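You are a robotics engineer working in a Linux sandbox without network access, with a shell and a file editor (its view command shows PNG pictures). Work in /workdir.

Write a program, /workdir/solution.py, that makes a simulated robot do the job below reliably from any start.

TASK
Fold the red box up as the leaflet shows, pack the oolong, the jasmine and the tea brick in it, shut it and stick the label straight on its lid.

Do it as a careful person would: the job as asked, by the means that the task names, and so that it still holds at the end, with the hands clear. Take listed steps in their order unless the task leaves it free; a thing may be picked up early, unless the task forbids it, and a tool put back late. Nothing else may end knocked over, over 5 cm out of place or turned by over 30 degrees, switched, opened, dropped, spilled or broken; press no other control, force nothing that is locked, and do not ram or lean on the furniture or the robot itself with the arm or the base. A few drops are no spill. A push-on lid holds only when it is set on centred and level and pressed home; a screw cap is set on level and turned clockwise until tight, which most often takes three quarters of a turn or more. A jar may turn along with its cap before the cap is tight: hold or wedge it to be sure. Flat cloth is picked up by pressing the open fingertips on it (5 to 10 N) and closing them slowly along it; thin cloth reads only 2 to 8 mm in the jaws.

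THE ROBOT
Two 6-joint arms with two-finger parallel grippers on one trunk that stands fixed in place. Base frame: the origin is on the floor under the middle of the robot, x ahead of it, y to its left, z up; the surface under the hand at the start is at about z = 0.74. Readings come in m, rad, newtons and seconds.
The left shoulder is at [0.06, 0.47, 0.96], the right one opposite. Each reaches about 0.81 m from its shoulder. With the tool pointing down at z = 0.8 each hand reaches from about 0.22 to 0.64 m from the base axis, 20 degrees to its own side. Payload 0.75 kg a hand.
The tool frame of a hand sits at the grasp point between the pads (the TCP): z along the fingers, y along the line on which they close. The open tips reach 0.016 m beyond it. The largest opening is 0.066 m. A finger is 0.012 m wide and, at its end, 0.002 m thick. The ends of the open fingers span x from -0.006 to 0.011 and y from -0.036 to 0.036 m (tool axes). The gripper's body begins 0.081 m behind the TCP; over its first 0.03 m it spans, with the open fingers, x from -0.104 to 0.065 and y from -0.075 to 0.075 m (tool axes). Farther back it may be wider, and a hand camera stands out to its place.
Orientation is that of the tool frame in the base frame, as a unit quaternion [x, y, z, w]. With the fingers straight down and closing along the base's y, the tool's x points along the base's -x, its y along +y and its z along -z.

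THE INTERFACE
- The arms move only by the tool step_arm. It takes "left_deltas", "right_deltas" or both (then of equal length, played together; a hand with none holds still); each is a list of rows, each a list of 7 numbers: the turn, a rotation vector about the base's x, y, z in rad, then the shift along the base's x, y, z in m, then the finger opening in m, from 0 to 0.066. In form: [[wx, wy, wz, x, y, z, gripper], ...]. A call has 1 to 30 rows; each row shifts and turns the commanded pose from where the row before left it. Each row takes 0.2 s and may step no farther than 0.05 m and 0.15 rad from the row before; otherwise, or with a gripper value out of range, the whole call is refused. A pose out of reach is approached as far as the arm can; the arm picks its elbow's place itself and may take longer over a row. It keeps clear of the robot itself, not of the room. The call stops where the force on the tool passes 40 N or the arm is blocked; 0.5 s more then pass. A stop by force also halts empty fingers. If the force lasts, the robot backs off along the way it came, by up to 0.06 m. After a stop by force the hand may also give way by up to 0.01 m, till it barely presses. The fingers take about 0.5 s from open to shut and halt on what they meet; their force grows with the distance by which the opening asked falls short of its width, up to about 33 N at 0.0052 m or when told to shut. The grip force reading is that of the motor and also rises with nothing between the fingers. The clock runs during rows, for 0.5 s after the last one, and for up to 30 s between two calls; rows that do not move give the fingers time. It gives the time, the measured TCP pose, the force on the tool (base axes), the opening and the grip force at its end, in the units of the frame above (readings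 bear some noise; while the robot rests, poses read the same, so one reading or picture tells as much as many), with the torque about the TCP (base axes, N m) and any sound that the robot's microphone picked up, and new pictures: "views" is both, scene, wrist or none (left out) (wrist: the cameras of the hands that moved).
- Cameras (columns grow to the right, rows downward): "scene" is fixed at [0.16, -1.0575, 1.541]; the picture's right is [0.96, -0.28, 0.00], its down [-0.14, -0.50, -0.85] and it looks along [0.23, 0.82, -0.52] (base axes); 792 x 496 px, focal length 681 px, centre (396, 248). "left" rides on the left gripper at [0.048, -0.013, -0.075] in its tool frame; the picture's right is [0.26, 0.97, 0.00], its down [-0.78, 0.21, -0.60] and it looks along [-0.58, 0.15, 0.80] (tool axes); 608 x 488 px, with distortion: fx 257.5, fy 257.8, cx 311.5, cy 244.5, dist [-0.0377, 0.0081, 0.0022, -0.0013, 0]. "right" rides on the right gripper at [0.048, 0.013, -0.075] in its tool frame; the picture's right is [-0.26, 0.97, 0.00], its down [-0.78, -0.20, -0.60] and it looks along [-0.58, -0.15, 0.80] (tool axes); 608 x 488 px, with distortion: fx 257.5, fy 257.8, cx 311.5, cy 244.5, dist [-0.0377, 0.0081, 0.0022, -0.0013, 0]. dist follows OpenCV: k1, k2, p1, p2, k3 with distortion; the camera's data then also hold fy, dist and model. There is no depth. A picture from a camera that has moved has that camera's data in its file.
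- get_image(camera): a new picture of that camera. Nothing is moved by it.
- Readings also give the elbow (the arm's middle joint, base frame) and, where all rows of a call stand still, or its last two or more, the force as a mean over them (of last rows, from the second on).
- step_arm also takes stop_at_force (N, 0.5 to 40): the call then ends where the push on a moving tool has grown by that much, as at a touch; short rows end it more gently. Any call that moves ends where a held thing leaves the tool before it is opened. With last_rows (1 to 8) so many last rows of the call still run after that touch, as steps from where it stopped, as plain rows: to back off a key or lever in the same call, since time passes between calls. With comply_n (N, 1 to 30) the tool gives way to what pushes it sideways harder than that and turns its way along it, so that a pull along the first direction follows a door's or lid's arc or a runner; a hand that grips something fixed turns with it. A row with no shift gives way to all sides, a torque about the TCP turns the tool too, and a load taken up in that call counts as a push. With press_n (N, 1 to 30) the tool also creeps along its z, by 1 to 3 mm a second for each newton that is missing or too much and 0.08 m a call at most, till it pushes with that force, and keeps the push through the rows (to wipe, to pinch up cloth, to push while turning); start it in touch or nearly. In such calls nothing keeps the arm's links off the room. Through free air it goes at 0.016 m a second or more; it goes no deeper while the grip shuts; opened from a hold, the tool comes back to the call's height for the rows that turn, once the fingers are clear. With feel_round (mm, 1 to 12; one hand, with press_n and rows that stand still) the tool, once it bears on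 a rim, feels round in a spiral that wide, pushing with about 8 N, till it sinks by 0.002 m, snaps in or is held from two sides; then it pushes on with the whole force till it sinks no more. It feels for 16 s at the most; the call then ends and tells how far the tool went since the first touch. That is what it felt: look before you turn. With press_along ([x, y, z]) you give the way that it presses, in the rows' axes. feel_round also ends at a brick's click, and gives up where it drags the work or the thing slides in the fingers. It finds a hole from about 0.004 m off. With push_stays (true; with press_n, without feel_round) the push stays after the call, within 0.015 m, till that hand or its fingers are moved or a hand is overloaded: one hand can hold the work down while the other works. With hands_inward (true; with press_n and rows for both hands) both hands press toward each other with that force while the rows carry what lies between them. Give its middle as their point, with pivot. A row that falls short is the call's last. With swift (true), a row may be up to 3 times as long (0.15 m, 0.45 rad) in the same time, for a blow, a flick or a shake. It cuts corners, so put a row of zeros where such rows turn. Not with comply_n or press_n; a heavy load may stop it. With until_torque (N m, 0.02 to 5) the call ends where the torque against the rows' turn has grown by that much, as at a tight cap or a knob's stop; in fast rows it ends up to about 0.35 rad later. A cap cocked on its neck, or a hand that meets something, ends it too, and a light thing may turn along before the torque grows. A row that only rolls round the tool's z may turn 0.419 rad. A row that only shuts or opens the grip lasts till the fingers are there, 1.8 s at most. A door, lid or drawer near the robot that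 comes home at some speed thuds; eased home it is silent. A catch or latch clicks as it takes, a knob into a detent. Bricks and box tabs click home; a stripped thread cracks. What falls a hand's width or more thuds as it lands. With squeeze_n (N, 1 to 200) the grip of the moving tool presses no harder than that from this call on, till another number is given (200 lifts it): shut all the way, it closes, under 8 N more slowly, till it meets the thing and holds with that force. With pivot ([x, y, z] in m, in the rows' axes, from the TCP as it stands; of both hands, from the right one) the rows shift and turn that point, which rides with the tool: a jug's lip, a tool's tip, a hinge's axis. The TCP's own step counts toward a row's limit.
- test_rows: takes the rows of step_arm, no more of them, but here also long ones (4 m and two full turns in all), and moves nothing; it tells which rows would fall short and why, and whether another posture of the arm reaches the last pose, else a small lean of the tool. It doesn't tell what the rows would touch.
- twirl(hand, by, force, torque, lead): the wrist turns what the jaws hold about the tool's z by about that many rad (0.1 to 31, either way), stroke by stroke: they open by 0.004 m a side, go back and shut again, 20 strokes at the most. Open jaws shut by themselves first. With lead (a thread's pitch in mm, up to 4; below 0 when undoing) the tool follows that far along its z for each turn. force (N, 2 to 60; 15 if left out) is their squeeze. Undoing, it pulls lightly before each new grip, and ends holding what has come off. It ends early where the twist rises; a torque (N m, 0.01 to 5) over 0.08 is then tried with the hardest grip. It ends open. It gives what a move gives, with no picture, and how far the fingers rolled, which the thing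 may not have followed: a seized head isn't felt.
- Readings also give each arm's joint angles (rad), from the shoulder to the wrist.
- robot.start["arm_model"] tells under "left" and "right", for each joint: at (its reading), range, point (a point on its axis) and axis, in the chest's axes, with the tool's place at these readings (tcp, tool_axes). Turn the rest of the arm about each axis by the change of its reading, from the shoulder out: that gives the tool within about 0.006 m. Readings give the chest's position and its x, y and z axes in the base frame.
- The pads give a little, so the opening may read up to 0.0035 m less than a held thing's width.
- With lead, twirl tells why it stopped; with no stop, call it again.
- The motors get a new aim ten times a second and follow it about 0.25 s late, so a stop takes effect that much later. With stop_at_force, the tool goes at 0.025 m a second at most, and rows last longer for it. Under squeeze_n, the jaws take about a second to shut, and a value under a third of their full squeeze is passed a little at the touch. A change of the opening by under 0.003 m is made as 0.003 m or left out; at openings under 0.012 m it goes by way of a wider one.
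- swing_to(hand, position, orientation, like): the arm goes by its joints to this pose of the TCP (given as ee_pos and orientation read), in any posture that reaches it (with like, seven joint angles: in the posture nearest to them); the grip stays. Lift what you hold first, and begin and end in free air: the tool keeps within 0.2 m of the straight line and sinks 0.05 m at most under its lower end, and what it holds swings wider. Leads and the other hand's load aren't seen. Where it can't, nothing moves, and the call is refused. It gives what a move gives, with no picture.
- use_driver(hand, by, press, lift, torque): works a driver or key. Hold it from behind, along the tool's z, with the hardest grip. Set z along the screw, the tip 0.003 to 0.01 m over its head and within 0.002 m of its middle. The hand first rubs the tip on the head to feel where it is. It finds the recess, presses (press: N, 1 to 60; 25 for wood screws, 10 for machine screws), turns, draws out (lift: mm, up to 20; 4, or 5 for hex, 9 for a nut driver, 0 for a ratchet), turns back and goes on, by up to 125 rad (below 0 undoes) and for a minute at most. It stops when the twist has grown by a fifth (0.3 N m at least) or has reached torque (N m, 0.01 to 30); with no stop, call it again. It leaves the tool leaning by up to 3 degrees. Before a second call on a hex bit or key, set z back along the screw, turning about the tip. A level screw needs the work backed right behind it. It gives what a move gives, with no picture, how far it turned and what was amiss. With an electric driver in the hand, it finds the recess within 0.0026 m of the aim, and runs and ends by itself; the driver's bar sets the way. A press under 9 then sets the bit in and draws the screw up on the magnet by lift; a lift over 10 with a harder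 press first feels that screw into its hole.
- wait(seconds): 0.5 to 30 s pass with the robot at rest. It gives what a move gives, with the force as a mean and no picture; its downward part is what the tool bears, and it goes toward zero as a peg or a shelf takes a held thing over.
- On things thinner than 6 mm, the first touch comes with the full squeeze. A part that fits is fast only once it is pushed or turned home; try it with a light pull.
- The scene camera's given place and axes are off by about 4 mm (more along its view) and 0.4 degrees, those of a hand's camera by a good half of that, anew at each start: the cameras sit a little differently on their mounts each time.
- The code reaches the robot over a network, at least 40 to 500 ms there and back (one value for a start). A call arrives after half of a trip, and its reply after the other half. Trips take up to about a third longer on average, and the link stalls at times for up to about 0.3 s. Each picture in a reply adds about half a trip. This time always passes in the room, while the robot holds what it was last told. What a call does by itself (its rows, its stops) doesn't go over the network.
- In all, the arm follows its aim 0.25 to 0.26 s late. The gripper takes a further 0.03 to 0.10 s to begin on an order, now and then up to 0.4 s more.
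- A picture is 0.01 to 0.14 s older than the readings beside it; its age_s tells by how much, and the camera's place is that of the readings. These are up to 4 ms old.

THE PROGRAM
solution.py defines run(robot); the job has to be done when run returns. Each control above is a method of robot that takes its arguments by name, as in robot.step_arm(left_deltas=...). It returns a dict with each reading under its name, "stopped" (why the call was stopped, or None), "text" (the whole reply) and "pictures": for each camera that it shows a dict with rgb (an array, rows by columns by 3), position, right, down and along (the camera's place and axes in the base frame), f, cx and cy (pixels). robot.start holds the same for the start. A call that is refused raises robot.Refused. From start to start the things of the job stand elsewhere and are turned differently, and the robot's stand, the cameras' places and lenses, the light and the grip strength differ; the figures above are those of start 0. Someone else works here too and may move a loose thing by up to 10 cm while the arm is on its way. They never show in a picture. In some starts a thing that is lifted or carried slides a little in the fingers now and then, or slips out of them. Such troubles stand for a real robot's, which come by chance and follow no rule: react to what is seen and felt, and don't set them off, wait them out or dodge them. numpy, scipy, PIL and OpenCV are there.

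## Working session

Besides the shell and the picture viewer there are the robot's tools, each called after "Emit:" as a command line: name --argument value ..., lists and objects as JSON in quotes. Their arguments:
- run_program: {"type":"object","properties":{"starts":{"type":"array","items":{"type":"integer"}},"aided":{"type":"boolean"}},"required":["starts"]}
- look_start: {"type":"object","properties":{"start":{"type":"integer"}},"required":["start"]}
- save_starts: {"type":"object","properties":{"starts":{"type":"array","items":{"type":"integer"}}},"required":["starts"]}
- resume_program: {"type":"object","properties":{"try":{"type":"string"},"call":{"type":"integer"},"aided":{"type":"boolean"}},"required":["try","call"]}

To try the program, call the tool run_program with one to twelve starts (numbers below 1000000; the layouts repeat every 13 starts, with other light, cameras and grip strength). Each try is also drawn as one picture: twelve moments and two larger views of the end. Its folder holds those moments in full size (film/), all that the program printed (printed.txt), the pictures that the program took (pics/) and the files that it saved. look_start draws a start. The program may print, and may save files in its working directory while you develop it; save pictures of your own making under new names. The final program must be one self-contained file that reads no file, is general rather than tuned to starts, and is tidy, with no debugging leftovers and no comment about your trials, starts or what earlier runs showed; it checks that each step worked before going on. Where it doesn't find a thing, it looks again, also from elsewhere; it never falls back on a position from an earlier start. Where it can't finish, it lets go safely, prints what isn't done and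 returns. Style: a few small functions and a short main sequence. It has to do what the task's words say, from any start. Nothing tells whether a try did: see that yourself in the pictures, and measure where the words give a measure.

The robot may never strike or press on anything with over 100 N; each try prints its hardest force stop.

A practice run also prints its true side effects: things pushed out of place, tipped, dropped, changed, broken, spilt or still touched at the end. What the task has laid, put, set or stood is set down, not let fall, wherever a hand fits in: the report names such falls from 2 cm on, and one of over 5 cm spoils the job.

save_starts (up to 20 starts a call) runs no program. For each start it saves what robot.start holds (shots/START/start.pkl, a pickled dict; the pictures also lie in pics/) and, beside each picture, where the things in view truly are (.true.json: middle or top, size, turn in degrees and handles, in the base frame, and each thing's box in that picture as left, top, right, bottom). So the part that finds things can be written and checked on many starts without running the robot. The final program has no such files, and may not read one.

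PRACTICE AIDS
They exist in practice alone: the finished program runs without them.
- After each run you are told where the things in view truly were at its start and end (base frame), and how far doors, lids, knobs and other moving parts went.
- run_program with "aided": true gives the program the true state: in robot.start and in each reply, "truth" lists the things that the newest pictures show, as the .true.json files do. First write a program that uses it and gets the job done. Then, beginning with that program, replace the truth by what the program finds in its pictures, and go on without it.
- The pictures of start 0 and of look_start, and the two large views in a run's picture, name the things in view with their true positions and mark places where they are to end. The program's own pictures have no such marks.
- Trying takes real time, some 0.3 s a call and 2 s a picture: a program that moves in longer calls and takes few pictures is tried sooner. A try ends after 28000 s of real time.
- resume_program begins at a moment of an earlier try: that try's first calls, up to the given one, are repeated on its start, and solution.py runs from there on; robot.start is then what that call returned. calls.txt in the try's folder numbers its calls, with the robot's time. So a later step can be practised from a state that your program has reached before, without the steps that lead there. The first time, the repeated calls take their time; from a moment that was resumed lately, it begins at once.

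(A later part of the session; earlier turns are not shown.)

```bash
cd /workdir; cat > base.py <<'E'
import numpy as np, time, pickle, cv2
from scipy.spatial.transform import Rotation as Rot
np.set_printoptions(precision=4,suppress=True,linewidth=200)
def rot(axis,a):
    return Rot.from_rotvec(np.asarray(axis,float)/np.linalg.norm(axis)*a).as_matrix()
def rx(a): c,s=np.cos(a),np.sin(a); return np.array([[1,0,0],[0,c,-s],[0,s,c]])
def ry(a): c,s=np.cos(a),np.sin(a); return np.array([[c,0,s],[0,1,0],[-s,0,c]])
def rz(a): c,s=np.cos(a),np.sin(a); return np.array([[c,-s,0],[s,c,0],[0,0,1]])
def wrap(a): return (a+np.pi)%(2*np.pi)-np.pi
def unit(v): v=np.asarray(v,float); return v/np.linalg.norm(v)
L1,L2,L3,BEND=np.hypot(0.06,0.3),0.3,0.1997,np.arctan2(0.06,0.3)
TOOL=np.array([[0,0,1.],[0,1,0],[-1,0,0]])
LO=np.array([-3.05,-1.81,0.035,-3.05,-1.83,-3.05]); HI=np.array([3.05,1.22,3.1,3.05,2.19,3.05])
def fk(side,q):
    R=rz(-side*q[0])@ry(q[1]); p=np.array([0.06,0.47*side,0.96])+R@np.array([0.06,0,0.3])
    R=R@ry(q[2]-np.pi/2); p=p+R[:,0]*L2
    R=R@rx(-side*q[3])@ry(q[4])@rx(-side*q[5]); p=p+R[:,0]*L3
    return p,R@TOOL
def ik(side,p,R,near=None):
    w=p-R[:,2]*L3-np.array([0.06,0.47*side,0.96])
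    r=np.hypot(w[0],w[1]); d=np.hypot(r,w[2])
    c=(d*d-L1*L1-L2*L2)/(2*L1*L2)
    if c>0.9999: return None
    e=np.arccos(c)
    q0=-side*np.arctan2(w[1],w[0]); q1=np.arctan2(r,w[2])-np.arctan2(L2*np.sin(e),L1+L2*c)-BEND; q2=e+BEND
    M=(rz(-side*q0)@ry(q1+q2-np.pi/2)).T@R@TOOL.T
    b=np.arccos(np.clip(M[0,0],-1,1)); a=np.arctan2(M[1,0],-M[2,0]); g=np.arctan2(M[0,1],M[0,2])
    sols=[np.array([q0,q1,q2,-side*a,b,-side*g]),np.array([q0,q1,q2,wrap(-side*a+np.pi),-b,wrap(-side*g+np.pi)])]
    if near is None: return sols[0]
    return min(sols,key=lambda q:np.abs(wrap(q-near)).sum())
def frame(z,x):
    z=unit(z); x=np.array(x,float); x=unit(x-z*(x@z))
    return np.c_[x,np.cross(z,x),z]
def framey(z,y):
    z=unit(z); y=np.array(y,float); y=unit(y-z*(y@z))
    return np.c_[np.cross(y,z),y,z]
E
cat > e.py <<'E'
def run(robot):
    rng=np.random.default_rng(1); log=[]
    r=robot.start
    H={'left':1,'right':-1}
    cmd={h:(np.array(r[h+'_ee_pos']),Rot.from_quat(r[h+'_orientation']).as_matrix()) for h in H}
    def go(T,views='none',step=0.03,hold=0):
        n=1
        for h,(p,R) in T.items():
            p0,R0=cmd[h]; n=int(max(n,np.ceil(Rot.from_matrix(R@R0.T).magnitude()/0.14),np.ceil(np.linalg.norm(p-p0)/step)))
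        a={}
        for h,(p,R) in T.items():
            p0,R0=cmd[h]; a[h+'_deltas']=[list(Rot.from_matrix(R@R0.T).as_rotvec()/n)+list((p-p0)/n)+[0.066]]*n+[[0]*6+[0.066]]*hold; cmd[h]=(p,R)
        r=robot.step_arm(**a,views=views)
        if r['stopped']: print(r['stopped'])
        log.append((dict(cmd),{k:v for k,v in r.items()}))
    bc=np.array([t for t in r.get('truth',[]) if t['name']=='red box'][0]['centre'])
    for k in range(10):
        T={}
        for h,s in H.items():
            while True:
                p=np.array([rng.uniform(0.25,0.45),s*rng.uniform(0.1,0.2),rng.uniform(0.82,0.92)])
                z=unit([rng.uniform(-0.2,0.5),-s*rng.uniform(-0.2,0.8),-1]); a=rng.uniform(-0.3,1.5)
                R=frame(z,[-np.cos(a),s*np.sin(a),0])
                q=ik(s,p,R)
                if q is not None and (q>LO+.2).all() and (q<HI-.1).all() and q[2]>0.5 and q[4]>0.3: break
            T[h]=(p,R)
        go(T,views='wrist')
        for j in range(2):
            T2={}
            for h,s in H.items():
                q=ik(s,*cmd[h])+rng.normal(0,1,6)*[.02,.02,.02,.06,.06,.06]; T2[h]=fk(s,q)
            go(T2,hold=3*j)
    pickle.dump(log,open('log.pkl','wb'))
E
cat base.py e.py > solution.py
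```

```text
(no output)
```

Emit:
run_program --starts '[7,4]' --aided true

```text
start 7: the program ran to its end; ended at 52 s after 30 calls; force stops 0; side effects: none; picture: runs/004_start7/film.png
truly, at the start (base frame, m): red box middle [0.358, -0.025, 0.741], turned -88.0 degrees; oolong middle [0.382, 0.275, 0.758], turned -54.0 degrees; red box inside top [0.362, -0.025, 0.743], turned -88.0 degrees; jasmine middle [0.301, 0.354, 0.758], turned 36.0 degrees; tea brick middle [0.54, 0.345, 0.751], turned 130.0 degrees; label middle [0.579, -0.317, 0.815], turned -82.0 degrees; red box front wall middle [0.281, -0.029, 0.741], turned to 0.0 degrees (shut 90.0, open 0.0); red box right outer wall middle [0.363, -0.144, 0.741], turned to -0.0 degrees (shut 90.0, open 0.0); red box right front ear middle [0.287, -0.141, 0.741], turned to -0.0 degrees (shut 90.0, open 0.0); red box back wall middle [0.435, -0.022, 0.741], turned to -0.0 degrees (shut 90.0, open 0.0); red box right wall top middle [0.364, -0.173, 0.741], turned to -0.0 degrees (shut 90.0, open 0.0); red box right back ear middle [0.438, -0.134, 0.741], turned to 0.0 degrees (shut 90.0, open 0.0); red box right inner wall middle [0.365, -0.201, 0.741], turned to 0.0 degrees (shut 90.0, open 0.0); red box left outer wall middle [0.353, 0.094, 0.741], turned to -0.0 degrees (shut 90.0, open 0.0); red box left front ear middle [0.278, 0.084, 0.741], turned to -0.0 degrees (shut 90.0, open 0.0); red box lid middle [0.51, -0.019, 0.741], turned to -0.0 degrees (shut 90.0, open 0.0)
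truly, at the end (base frame, m): red box middle [0.358, -0.025, 0.741], turned -88.0 degrees; oolong middle [0.382, 0.275, 0.758], turned -54.0 degrees; red box inside top [0.362, -0.025, 0.743], turned -88.0 degrees; jasmine middle [0.301, 0.354, 0.758], turned 36.0 degrees; tea brick middle [0.54, 0.345, 0.751], turned 130.0 degrees; label middle [0.579, -0.317, 0.815], turned -82.0 degrees; red box left inner wall middle [0.35, 0.15, 0.741], turned to 0.0 degrees (shut 90.0, open 0.0); red box left wall top middle [0.352, 0.122, 0.741], turned to -0.0 degrees (shut 90.0, open 0.0); red box right wall top middle [0.364, -0.173, 0.741], turned to -0.0 degrees (shut 90.0, open 0.0); red box right outer wall middle [0.363, -0.144, 0.741], turned to -0.0 degrees (shut 90.0, open 0.0); red box right front ear middle [0.287, -0.141, 0.741], turned to -0.0 degrees (shut 90.0, open 0.0); red box left back ear middle [0.429, 0.09, 0.741], turned to 0.0 degrees (shut 90.0, open 0.0); red box right inner wall middle [0.365, -0.201, 0.741], turned to 0.0 degrees (shut 90.0, open 0.0); red box left outer wall middle [0.353, 0.094, 0.741], turned to -0.0 degrees (shut 90.0, open 0.0); red box left lid wing middle [0.507, 0.081, 0.741], turned to 0.0 degrees (shut 90.0, open 0.0); red box right back ear middle [0.438, -0.134, 0.741], turned to 0.0 degrees (shut 90.0, open 0.0)
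truly, parts that move: red box front wall turns from 90 (shut) to 0 (open) degrees: 0 at the start, 0 to 0 on the way, 0 at the end; red box right outer wall turns from 90 (shut) to 0 (open) degrees: -0 at the start, -0 to -0 on the way, -0 at the end; red box right front ear turns from 90 (shut) to 0 (open) degrees: -0 at the start, -0 to -0 on the way, -0 at the end; red box back wall turns from 90 (shut) to 0 (open) degrees: -0 at the start, -0 to -0 on the way, -0 at the end; red box right wall top turns from 90 (shut) to 0 (open) degrees: -0 at the start, -0 to -0 on the way, -0 at the end; red box right back ear turns from 90 (shut) to 0 (open) degrees: 0 at the start, 0 to 0 on the way, 0 at the end; red box right inner wall turns from 90 (shut) to 0 (open) degrees: 0 at the start, 0 to 0 on the way, 0 at the end; red box left outer wall turns from 90 (shut) to 0 (open) degrees: -0 at the start, -0 to -0 on the way, -0 at the end

start 4: the program ran to its end; ended at 47 s after 30 calls; force stops 0; side effects: none; picture: runs/004_start4/film.png
truly, at the start (base frame, m): red box middle [0.365, 0.028, 0.741], turned -94.0 degrees; oolong middle [0.645, 0.185, 0.758], turned -96.0 degrees; red box inside top [0.369, 0.027, 0.743], turned -94.0 degrees; jasmine middle [0.603, 0.337, 0.758], turned -38.0 degrees; tea brick middle [0.442, 0.259, 0.751], turned 72.0 degrees; label middle [0.486, -0.348, 0.815], turned -104.0 degrees; red box left inner wall middle [0.378, 0.203, 0.741], turned to 0.0 degrees (shut 90.0, open 0.0); red box left wall top middle [0.376, 0.175, 0.741], turned to -0.0 degrees (shut 90.0, open 0.0); red box left outer wall middle [0.374, 0.146, 0.741], turned to -0.0 degrees (shut 90.0, open 0.0); red box left front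 ear middle [0.298, 0.145, 0.741], turned to -0.0 degrees (shut 90.0, open 0.0); red box left back ear middle [0.449, 0.134, 0.741], turned to 0.0 degrees (shut 90.0, open 0.0); red box right front ear middle [0.28, -0.078, 0.741], turned to -0.0 degrees (shut 90.0, open 0.0); red box right outer wall middle [0.355, -0.091, 0.741], turned to -0.0 degrees (shut 90.0, open 0.0); red box right wall top middle [0.353, -0.12, 0.741], turned to 0.0 degrees (shut 90.0, open 0.0); red box right inner wall middle [0.351, -0.148, 0.741], turned to 0.0 degrees (shut 90.0, open 0.0); red box left lid wing middle [0.525, 0.116, 0.741], turned to 0.0 degrees (shut 90.0, open 0.0)
truly, at the end (base frame, m): red box middle [0.365, 0.028, 0.741], turned -94.0 degrees; oolong middle [0.645, 0.185, 0.758], turned -96.0 degrees; red box inside top [0.369, 0.027, 0.743], turned -94.0 degrees; jasmine middle [0.603, 0.337, 0.758], turned -38.0 degrees; tea brick middle [0.442, 0.259, 0.751], turned 72.0 degrees; label middle [0.486, -0.348, 0.815], turned -104.0 degrees; red box left wall top middle [0.376, 0.175, 0.741], turned to -0.0 degrees (shut 90.0, open 0.0); red box left inner wall middle [0.378, 0.203, 0.741], turned to 0.0 degrees (shut 90.0, open 0.0); red box left outer wall middle [0.374, 0.146, 0.741], turned to -0.0 degrees (shut 90.0, open 0.0); red box left back ear middle [0.449, 0.134, 0.741], turned to 0.0 degrees (shut 90.0, open 0.0); red box right inner wall middle [0.351, -0.148, 0.741], turned to 0.0 degrees (shut 90.0, open 0.0); red box right wall top middle [0.353, -0.12, 0.741], turned to 0.0 degrees (shut 90.0, open 0.0); red box right outer wall middle [0.355, -0.091, 0.741], turned to -0.0 degrees (shut 90.0, open 0.0); red box left front ear middle [0.298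, 0.145, 0.741], turned to -0.0 degrees (shut 90.0, open 0.0); red box right front ear middle [0.28, -0.078, 0.741], turned to -0.0 degrees (shut 90.0, open 0.0); red box left lid wing middle [0.525, 0.116, 0.741], turned to 0.0 degrees (shut 90.0, open 0.0)
truly, parts that move: red box left inner wall turns from 90 (shut) to 0 (open) degrees: 0 at the start, 0 to 0 on the way, 0 at the end; red box left wall top turns from 90 (shut) to 0 (open) degrees: -0 at the start, -0 to -0 on the way, -0 at the end; red box left outer wall turns from 90 (shut) to 0 (open) degrees: -0 at the start, -0 to -0 on the way, -0 at the end; red box left front ear turns from 90 (shut) to 0 (open) degrees: -0 at the start, -0 to -0 on the way, -0 at the end; red box left back ear turns from 90 (shut) to 0 (open) degrees: 0 at the start, 0 to 0 on the way, 0 at the end; red box right front ear turns from 90 (shut) to 0 (open) degrees: -0 at the start, -0 to -0 on the way, -0 at the end; red box right outer wall turns from 90 (shut) to 0 (open) degrees: -0 at the start, -0 to -0 on the way, -0 at the end; red box right wall top turns from 90 (shut) to 0 (open) degrees: 0 at the start, 0 to 0 on the way, 0 at the end
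```

```bash
ls /workdir/runs/*
```

```text
/workdir/runs/002_start1:
pics

/workdir/runs/003_start0:
calls.txt
film
film.png
pics
printed.txt
solution.py

/workdir/runs/004_start4:
calls.txt
film
film.png
log.pkl
pics
printed.txt
solution.py

/workdir/runs/004_start7:
calls.txt
film
film.png
log.pkl
pics
printed.txt
solution.py
```

```bash
cd /workdir; cat > an1.py <<'E'
from base import *
import matplotlib
E
cat > an1.py <<'E'
from base import *
np.set_printoptions(precision=0,suppress=True,linewidth=220)
for run in ['004_start7','004_start4']:
  log=pickle.load(open(f'runs/{run}/log.pkl','rb'))
  for h,s in [('left',1),('right',-1)]:
    qp=None; E=[];D=[];TT=[]
    for cmd,r in log:
        q=np.delete(r[h+'_joint angles'],2); qc=ik(s,*cmd[h],near=q)
        J=np.zeros((6,6)); p,R=fk(s,q)
        for j in range(6):
            d=np.zeros(6); d[j]=1e-5; p2,R2=fk(s,q+d); J[:,j]=np.r_[p2-p,Rot.from_matrix(R2@R.T).as_rotvec()]/1e-5
        tau=-J.T@np.r_[r[h+'_wrist_force'],r[h+'_ft_torque']]
        if qp is not None:
            E.append(qc-q); D.append(q-qp); TT.append(tau)
            if run=='004_start7' and h=='left': print((qc-q)*1000,(q-qp)*1000,tau*100)
        qp=q
    E,D,TT=map(np.array,(E,D,TT))
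    for j in range(6):
        m=np.abs(D[:,j])>0.006
        A=np.c_[np.sign(D[m,j]),np.ones(m.sum())]; x=np.linalg.lstsq(A,E[m,j],rcond=None)[0]
        k=np.polyfit(E[:,j],TT[:,j],1)
        print(run,h,j,'dead %.1f bias %.1f res %.1f'%(x[0]*1e3,x[1]*1e3,np.std(A@x-E[m,j])*1e3),'k %.1f t0 %.2f res %.2f'%(k[0],k[1],np.std(np.polyval(k,E[:,j])-TT[:,j])))
E
python3 an1.py
```

```text
[  1.  13. -21.   8.  12.   1.] [ -9.   0.   1.  24.  -3. -16.] [  52.  -34. -231.  -12. -113.    2.]
[  4. -10. -21. -10.  15.  15.] [-57. -14.  -3.  -7.  10.  -1.] [  -4. -190.  -95.  -20.   20.   -5.]
[  4.  14. -16.  -1.  -7.  10.] [ -110.    96.    -2.  1816.  -143. -2013.] [ -80.   32. -189.   25.  -63.    6.]
[  9.  11.  -6. -25.  -5.  22.] [  7.  21.  -3. -25.  42. -42.] [  8. 121.  62. -19.  11. -11.]
[  9.  10. -15. -21. -14.  23.] [  1.   7. -11. -70.  21. -29.] [ -46.   14. -156.   14.  -63.   -3.]
[ 10.  11. -14. -42.   2.  37.] [   63.    99.  -408. -1387.   372.   911.] [  38.  -32. -265.  -22. -140.   -4.]
[ 12.   9. -12. -32.   1.  28.] [  16.    7.   -4.  -25.   64. -126.] [  54.  -31. -255.  -19. -138.   -5.]
[  9.  13.  -2. -27.  -8.  31.] [  0.   9.  14.  18. -43. -94.] [ 45. 213. 163.  37.  14.   4.]
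[ 13. -11.  -6. -24.  -1.  32.] [ 241. -284.  383.  125. -246.  878.] [ 15.  16. 319.  12. 153.  -3.]
[  6.   3. -19. -27.  -4.  33.] [-18.  -2.  -4. -27. -18.  31.] [ -14. -129. -208.  -21.  -99.   -6.]
[  7. -15. -15. -29.  -0.  29.] [ -1.  -5. -26.  89.  -7.   0.] [ -14. -158.  -66.    3.  -19.    6.]
[ -2.  17. -20.   1.  10.  -2.] [-304.   57. -199.  698.  351. -150.] [ -98.  -83. -301.   46. -137.    6.]
[  7.  11. -24.  -0.  12.   0.] [ 9.  2. -9. 15. 40. 37.] [ -32.  -72. -251.   62. -100.    8.]
[ -1.  14. -19.   9.   5. -17.] [  8.   0. -38.  41. -28. -53.] [ -51.   -8. -249.   44. -168.    3.]
[  9.  14.  -3. -27. -13.  19.] [  -7.   91. -154. -671.  -14. -623.] [ 22. 197. 147.  -3.  14.  -9.]
[ 11.  10.  -4. -23.   4.  26.] [ 20.   7.  12. -68.  93. 115.] [ 16. 129.  90.   2.  31.  -2.]
[  8.   4.  -5. -26.  -4.  25.] [-16.   0.  11. -36.  -7. -33.] [ 18. 125. 171.  13.  54.   2.]
[-0. 18. -9. 12.  9. -2.] [ 220.   35.   96.  110.  197. 1208.] [ 10. 133. 151.  18.  59.   5.]
[ -7.  -4. -14.   1.  12. -12.] [ -7.   0.   7.   0.   9. -87.] [-41.  22. 257. -28. 171.  -2.]
[ -2.  -5. -11.  -3.   8.   0.] [-12.   0.   2. -41.  45. -40.] [-31.  27. 278. -17. 198.  -4.]
[  1. -12.  -3.  -2.  -3.  -4.] [  36. -217.  158.  -19. -117. -205.] [ 10. -18. 270.  16. 163.   1.]
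[  0.  -8. -20.  -3.  -0.  -5.] [  63.  -17.    2.   53.   -5. -106.] [  11. -161. -132.   14.  -19.    4.]
[  4.  -4. -21. -12.   2.   4.] [  5.   0. -12. -75. -16. -61.] [ -14. -166. -177.  -28.  -57.   -5.]
[ -6.  21. -11.   5.  -1.  -2.] [ -382.   108.   160.  1220.  -595. -1173.] [-26. 134. 160. -28. -11.   2.]
[  4.  19. -17.   1.  -6.   0.] [ -3.  21.   0.  90. -33. -51.] [ 12.  83. -83.  24. -48.  10.]
[  2.   6. -20. -21. -12.   6.] [  0.   0. -15.  -1.  -7. -69.] [ -38.  -84. -233.   23.  -79.   -9.]
[  2.  22. -30.  -5.  16.  -0.] [  113.   157.  -327. -1437.   361.  1619.] [  26.  -49. -308.  -19. -162.   -3.]
[  6.  20. -27. -10.   3.  13.] [  0.  14.  -1. -42. -21.  40.] [  59.  -19. -219.   -6. -152.   -4.]
[  4.  -1. -16.  -2.  12.   6.] [ 19.   0.   0. -38.  32.  67.] [-18.   7. 111.  -4.  86.  -5.]
004_start7 left 0 dead 2.1 bias 3.4 res 5.1 k 35.9 t0 -0.19 res 0.34
004_start7 left 1 dead 12.7 bias 2.3 res 3.9 k 47.8 t0 -0.31 res 0.94
004_start7 left 2 dead 5.7 bias -12.5 res 5.6 k 215.0 t0 2.70 res 1.27
004_start7 left 3 dead 6.8 bias -10.9 res 12.8 k 4.0 t0 0.08 res 0.24
004_start7 left 4 dead 4.8 bias 1.4 res 6.9 k -1.1 t0 -0.20 res 1.03
004_start7 left 5 dead 4.4 bias 11.5 res 14.2 k -1.3 t0 0.01 res 0.05
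004_start7 right 0 dead 3.9 bias 7.7 res 6.0 k 14.6 t0 -0.07 res 0.38
004_start7 right 1 dead 19.8 bias 12.9 res 7.6 k 4.4 t0 -0.48 res 0.69
004_start7 right 2 dead 10.5 bias -9.1 res 5.0 k 200.0 t0 1.61 res 0.98
004_start7 right 3 dead -0.2 bias -15.9 res 15.6 k -5.0 t0 -0.10 res 0.23
004_start7 right 4 dead 2.3 bias -10.4 res 11.5 k -51.0 t0 -0.83 res 1.21
004_start7 right 5 dead 0.5 bias 13.2 res 16.0 k 0.5 t0 -0.01 res 0.05
004_start4 left 0 dead 3.5 bias 2.9 res 4.4 k 35.8 t0 -0.19 res 0.34
004_start4 left 1 dead 13.1 bias 2.4 res 3.0 k 50.8 t0 -0.45 res 1.07
004_start4 left 2 dead 6.6 bias -8.2 res 6.9 k 231.9 t0 1.73 res 1.16
004_start4 left 3 dead 5.2 bias -9.0 res 14.1 k 6.8 t0 0.11 res 0.22
004_start4 left 4 dead 3.6 bias -1.8 res 6.4 k -21.6 t0 -0.21 res 1.08
004_start4 left 5 dead 5.6 bias 11.2 res 14.6 k -1.2 t0 -0.01 res 0.05
004_start4 right 0 dead 3.1 bias 6.6 res 3.6 k 35.8 t0 -0.20 res 0.42
004_start4 right 1 dead 19.5 bias 5.0 res 5.0 k 11.1 t0 -0.58 res 0.55
004_start4 right 2 dead 12.0 bias -8.5 res 6.1 k 162.1 t0 1.07 res 1.07
004_start4 right 3 dead 3.1 bias -15.0 res 10.3 k -7.9 t0 -0.07 res 0.19
004_start4 right 4 dead 2.1 bias -7.8 res 10.9 k -73.4 t0 -0.99 res 1.08
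004_start4 right 5 dead 4.7 bias 14.3 res 11.6 k 0.5 t0 -0.00 res 0.04
```

```bash
cd /workdir; cat > an1.py <<'E'
from base import *
np.set_printoptions(precision=0,suppress=True,linewidth=220)
for run in ['004_start7']:
  log=pickle.load(open(f'runs/{run}/log.pkl','rb'))
  for h,s in [('left',1),('right',-1)]:
    qp=np.zeros(6)
    for cmd,r in log:
        q=np.delete(r[h+'_joint angles'],2); qc=ik(s,*cmd[h],near=q)
        p,R=np.array(r[h+'_ee_pos']),Rot.from_quat(r[h+'_orientation']).as_matrix()
        p2,R2=fk(s,q)
        f=lambda v:' '.join('%4d'%round(x) for x in v)
        print(f((cmd[h][0]-p)*1e3),'|',f(Rot.from_matrix(cmd[h][1]@R.T).as_rotvec()*1e3),'|',f(r[h+'_wrist_force']),'|',f((qc-q)*1e3),'|',f(np.clip((q-qp)*1e3,-99,99)),'|',np.round(q[3:5]*57.3),round(np.linalg.norm(p2-p)*1e3,1)); qp=q
    print()
E
python3 an1.py
```

```text
   0   -2   -4 |   11    4   -5 |    2   -2    4 |    6   17  -10   -4    7    3 |   99   99   99  -99   99   99 | [-37.  25.] 0.5
   3   -3    0 |    1    1   11 |   -4    5    1 |    1   13  -21    8   12    1 |   -9    0    1   24   -3  -16 | [-35.  25.] 0.4
   6   -5   10 |  -12  -21    8 |    1   -1   -6 |    4  -10  -21  -10   15   15 |  -57  -14   -3   -7   10   -1 | [-36.  26.] 0.2
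   3   -4   -2 |    0   -1    7 |   -6    4    3 |    4   14  -16   -1   -7   10 |  -99   96   -2   99  -99  -99 | [69. 18.] 0.4
  -2   -1   -4 |   15    3  -10 |   -1    0    3 |    9   11   -6  -25   -5   22 |    7   21   -3  -25   42  -42 | [67. 20.] 0.4
   3   -4   -1 |    8  -10    0 |   -4    3    2 |    9   10  -15  -21  -14   23 |    1    7  -11  -70   21  -29 | [63. 21.] 0.1
   4   -3    0 |   14  -23    1 |   -6    6    1 |   10   11  -14  -42    2   37 |   63   99  -99  -99   99   99 | [-16.  43.] 0.6
   2   -4    0 |   12  -22   -6 |   -6    6    1 |   12    9  -12  -32    1   28 |   16    7   -4  -25   64  -99 | [-18.  46.] 0.5
   1   -2   -5 |   10  -13    0 |    2    0    5 |    9   13   -2  -27   -8   31 |    0    9   14   18  -43  -94 | [-17.  44.] 0.5
   0   -5    6 |  -13  -18   -1 |    6   -8   -2 |   13  -11   -6  -24   -1   32 |   99  -99   99   99  -99   99 | [-10.  30.] 0.5
   5   -7    6 |  -15  -19    6 |   -2    2   -2 |    6    3  -19  -27   -4   33 |  -18   -2   -4  -27  -18   31 | [-11.  29.] 0.5
   4   -7   11 |  -20  -24    3 |    1   -2   -4 |    7  -15  -15  -29    0   29 |   -1   -5  -26   89   -7    0 | [-6. 28.] 0.8
   4   -3   -1 |   -2    5   -4 |   -7    5   -1 |   -2   17  -20    1   10   -2 |  -99   57  -99   99   99  -99 | [34. 48.] 0.9
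   1   -6    3 |   -7    0  -14 |   -5    5   -1 |    7   11  -24    0   12    0 |    9    2   -9   15   40   37 | [35. 51.] 0.8
   3   -4    0 |  -11   -2  -12 |   -6    6    1 |   -1   14  -19    9    5  -17 |    8    0  -38   41  -28  -53 | [37. 49.] 0.3
   2   -2   -5 |   13  -15   -4 |    1    0    5 |    9   14   -3  -27  -13   19 |   -7   91  -99  -99  -14  -99 | [-1. 48.] 0.5
  -1   -2   -3 |   21   -4    0 |    0    0    2 |   11   10   -4  -23    4   26 |   20    7   12  -68   93   99 | [-5. 54.] 0.6
   3   -2    0 |   10  -17    1 |    3   -2    3 |    8    4   -5  -26   -4   25 |  -16    0   11  -36   -7  -33 | [-7. 53.] 0.7
  -2   -1   -5 |   10   21    6 |    2   -1    2 |    0   18   -9   12    9   -2 |   99   35   96   99   99   99 | [-1. 64.] 0.3
   4   -1    5 |   -5   -1   -2 |    4   -7   -2 |   -7   -4  -14    1   12  -12 |   -7    0    7    0    9  -87 | [-1. 65.] 0.4
   3   -2    4 |   -6   -8    0 |    4   -7   -2 |   -2   -5  -11   -3    8    0 |  -12    0    2  -41   45  -40 | [-3. 67.] 0.8
   2   -2    5 |  -15  -11   -8 |    6   -7   -2 |    1  -12   -3   -2   -3   -4 |   36  -99   99  -19  -99  -99 | [-4. 61.] 0.9
   4   -7    8 |  -23  -17   -7 |    0    0   -4 |    0   -8  -20   -3    0   -5 |   63  -17    2   53   -5  -99 | [-1. 61.] 0.5
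   4   -7    7 |  -13  -18   -7 |   -1    1   -4 |    4   -4  -21  -12    2    4 |    5    0  -12  -75  -16  -61 | [-6. 60.] 0.7
   4    0   -6 |    6    9    6 |    1   -2    3 |   -6   21  -11    5   -1   -2 |  -99   99   99   99  -99  -99 | [64. 25.] 0.7
   4   -4   -3 |    3   -4   -2 |   -3    4    3 |    4   19  -17    1   -6    0 |   -3   21    0   90  -33  -51 | [69. 24.] 0.6
   7   -3    3 |    4  -24   -4 |   -4    4    0 |    2    6  -20  -21  -12    6 |    0    0  -15   -1   -7  -69 | [69. 23.] 0.6
   4   -4   -2 |    8    2   -2 |   -7    6    1 |    2   22  -30   -5   16    0 |   99   99  -99  -99   99   99 | [-13.  44.] 0.7
   4   -6   -3 |    4   -5    0 |   -4    5    2 |    6   20  -27  -10    3   13 |    0   14   -1  -42  -21   40 | [-15.  43.] 1.1
   2   -3    4 |   -1   -5    5 |    2   -2   -1 |    4   -1  -16   -2   12    6 |   19    0    0  -38   32   67 | [-18.  45.] 0.7

   2    1   -8 |  -21   -5    1 |    2    1    4 |    7   18   -7  -20  -13   12 |   99   99   99   99   99  -99 | [37. 59.] 0.4
   1    0   -5 |  -18   -5    7 |    0    2    1 |    4   13   -7  -19   -3    7 |  -12    0    0  -17   68   65 | [36. 63.] 0.7
   4    5    7 |    7  -31    8 |   -2   -1   -4 |    8   -9  -14   -8   -9    2 |   38    0    0   99   45   45 | [42. 65.] 0.4
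   3    2   -1 |    0  -10    3 |    7    6   -4 |    2    9   -7    1  -12   -7 |   99  -99   99  -26  -99   99 | [40. 25.] 0.5
   3    2    0 |    2  -12    7 |    7    5   -3 |   -1    6   -5    9  -10  -21 |   21  -19   16   -9  -77   -5 | [40. 21.] 1.0
   4    4   -3 |   -3   -2   11 |   -2   -2   -3 |    0   22  -16    4   -4  -13 |    3    0  -21   21   67  -25 | [41. 25.] 0.7
   2    4  -10 |  -23  -15   10 |   -4   -7    0 |   17   37  -14  -42  -18   35 |   99   99  -99  -99   99  -99 | [ 4. 39.] 0.5
   3    6   -8 |   -8  -13   -4 |   -4   -4    3 |   12   32  -14  -29  -22   37 |    2    5  -28    7  -35   50 | [ 4. 37.] 0.4
   3    6   -6 |   -9  -17   -8 |   -3   -6    1 |   15   30  -18  -39  -19   51 |   33    0  -10   19  -14   37 | [ 6. 36.] 0.5
   5    2   -9 |  -10    6   -6 |   -7   -5    0 |   -1   33  -24   -9    0   12 |  -99   99  -99   -5   99   99 | [ 5. 47.] 0.6
   7    2   -8 |  -14   -5    6 |   -8   -6    1 |   -1   32  -23  -20   -5    4 |   -8    7   -4  -40  -14  -49 | [ 3. 46.] 0.8
   4    4   -5 |   -6    2    7 |   -5   -4    0 |    5   24  -21   -8    3    4 |    5    0   -7   14    9  -70 | [ 4. 47.] 0.8
  -1    3    4 |    3  -25    4 |    8    6   -4 |   16  -14    5   -6  -22    5 |   38  -99   99   99  -99  -99 | [51. 34.] 0.6
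   2    6    5 |    3  -37    0 |    1    1   -4 |   18   -9   -9  -16  -28   13 |   37   -1    2    3    1   -2 | [51. 34.] 0.7
   1    2   -8 |  -16   -9   -5 |    3    2    3 |   14   17    0   -9  -29   10 |   17    0    1    2  -55   99 | [51. 31.] 0.9
   2    5   -8 |  -21    4   -2 |   -4   -8    0 |    4   41  -28   -6   10   11 |   99   62  -99  -99   99   99 | [-10.  54.] 0.9
   5    5   -7 |   -4    3   -6 |   -4   -7    2 |   -5   34  -23   -1   -5    3 |  -12   14  -19   -7  -61   99 | [-11.  50.] 0.8
   5    6    2 |   14   -7   -1 |   -2   -2   -2 |   -6   11  -21    1   -4   -1 |   -2    0  -10  -14  -21    7 | [-12.  49.] 0.6
   3    2   -7 |  -12    1    7 |   -9   -7   -2 |    4   24  -14  -10   -3   -2 |  -99   99  -99   99   99  -99 | [ 4. 83.] 0.3
   2    6   -2 |    0  -17    2 |   -6   -6   -1 |   10   11  -12  -11  -13   13 |   30    1  -33   38  -12    5 | [ 6. 82.] 0.6
   2    1   -5 |  -15   -9    4 |    2    2    1 |    7   12   -5  -20   -6    8 |  -14    0    2   -5  -58   42 | [ 6. 79.] 0.2
   4    2    1 |   -5  -34  -11 |    7    5   -3 |   12  -10    4    1  -37    0 |  -99  -99   99   99  -99  -99 | [54. 46.] 0.4
   2    4   -4 |  -13  -27   11 |   -1   -1   -1 |   17   10   -8  -11  -28    1 |    7   -2    3   -5   21  -56 | [54. 47.] 0.7
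  -1    3   -6 |  -17  -13    5 |    2    2    1 |   20   12    1   -5  -31    5 |   17    0    7    3   18  -51 | [54. 48.] 1.1
   4    4   -6 |  -20    1    2 |   -7   -8    1 |    6   28  -28  -33    9   31 |   99   99  -99  -99  -99   99 | [19. 34.] 1.1
   6    2   -4 |   -5   -9   -3 |   -7   -6    2 |   -1   21  -21  -18   -4   14 |    0    5  -35  -17  -87   99 | [18. 29.] 0.6
   3    3   -3 |  -11    0   -1 |   -7   -5    0 |    3   15  -19  -26    5   25 |  -23    2  -12   64   59  -10 | [22. 33.] 0.7
   2    2    6 |   -2  -44    9 |    6    8   -3 |   17  -16    7  -45  -14   35 |   99  -84   99  -99   99  -99 | [-7. 52.] 0.6
   1    3    5 |    4  -34   -2 |    6    8   -2 |   15  -15    7  -32  -14   36 |    2  -35   17   12   53  -21 | [-6. 55.] 0.2
   3    3    5 |    1  -31   -4 |    6    8   -3 |   11   -9   -3  -29   -8   30 |  -11   -7   11   68   36  -68 | [-2. 57.] 0.7
```

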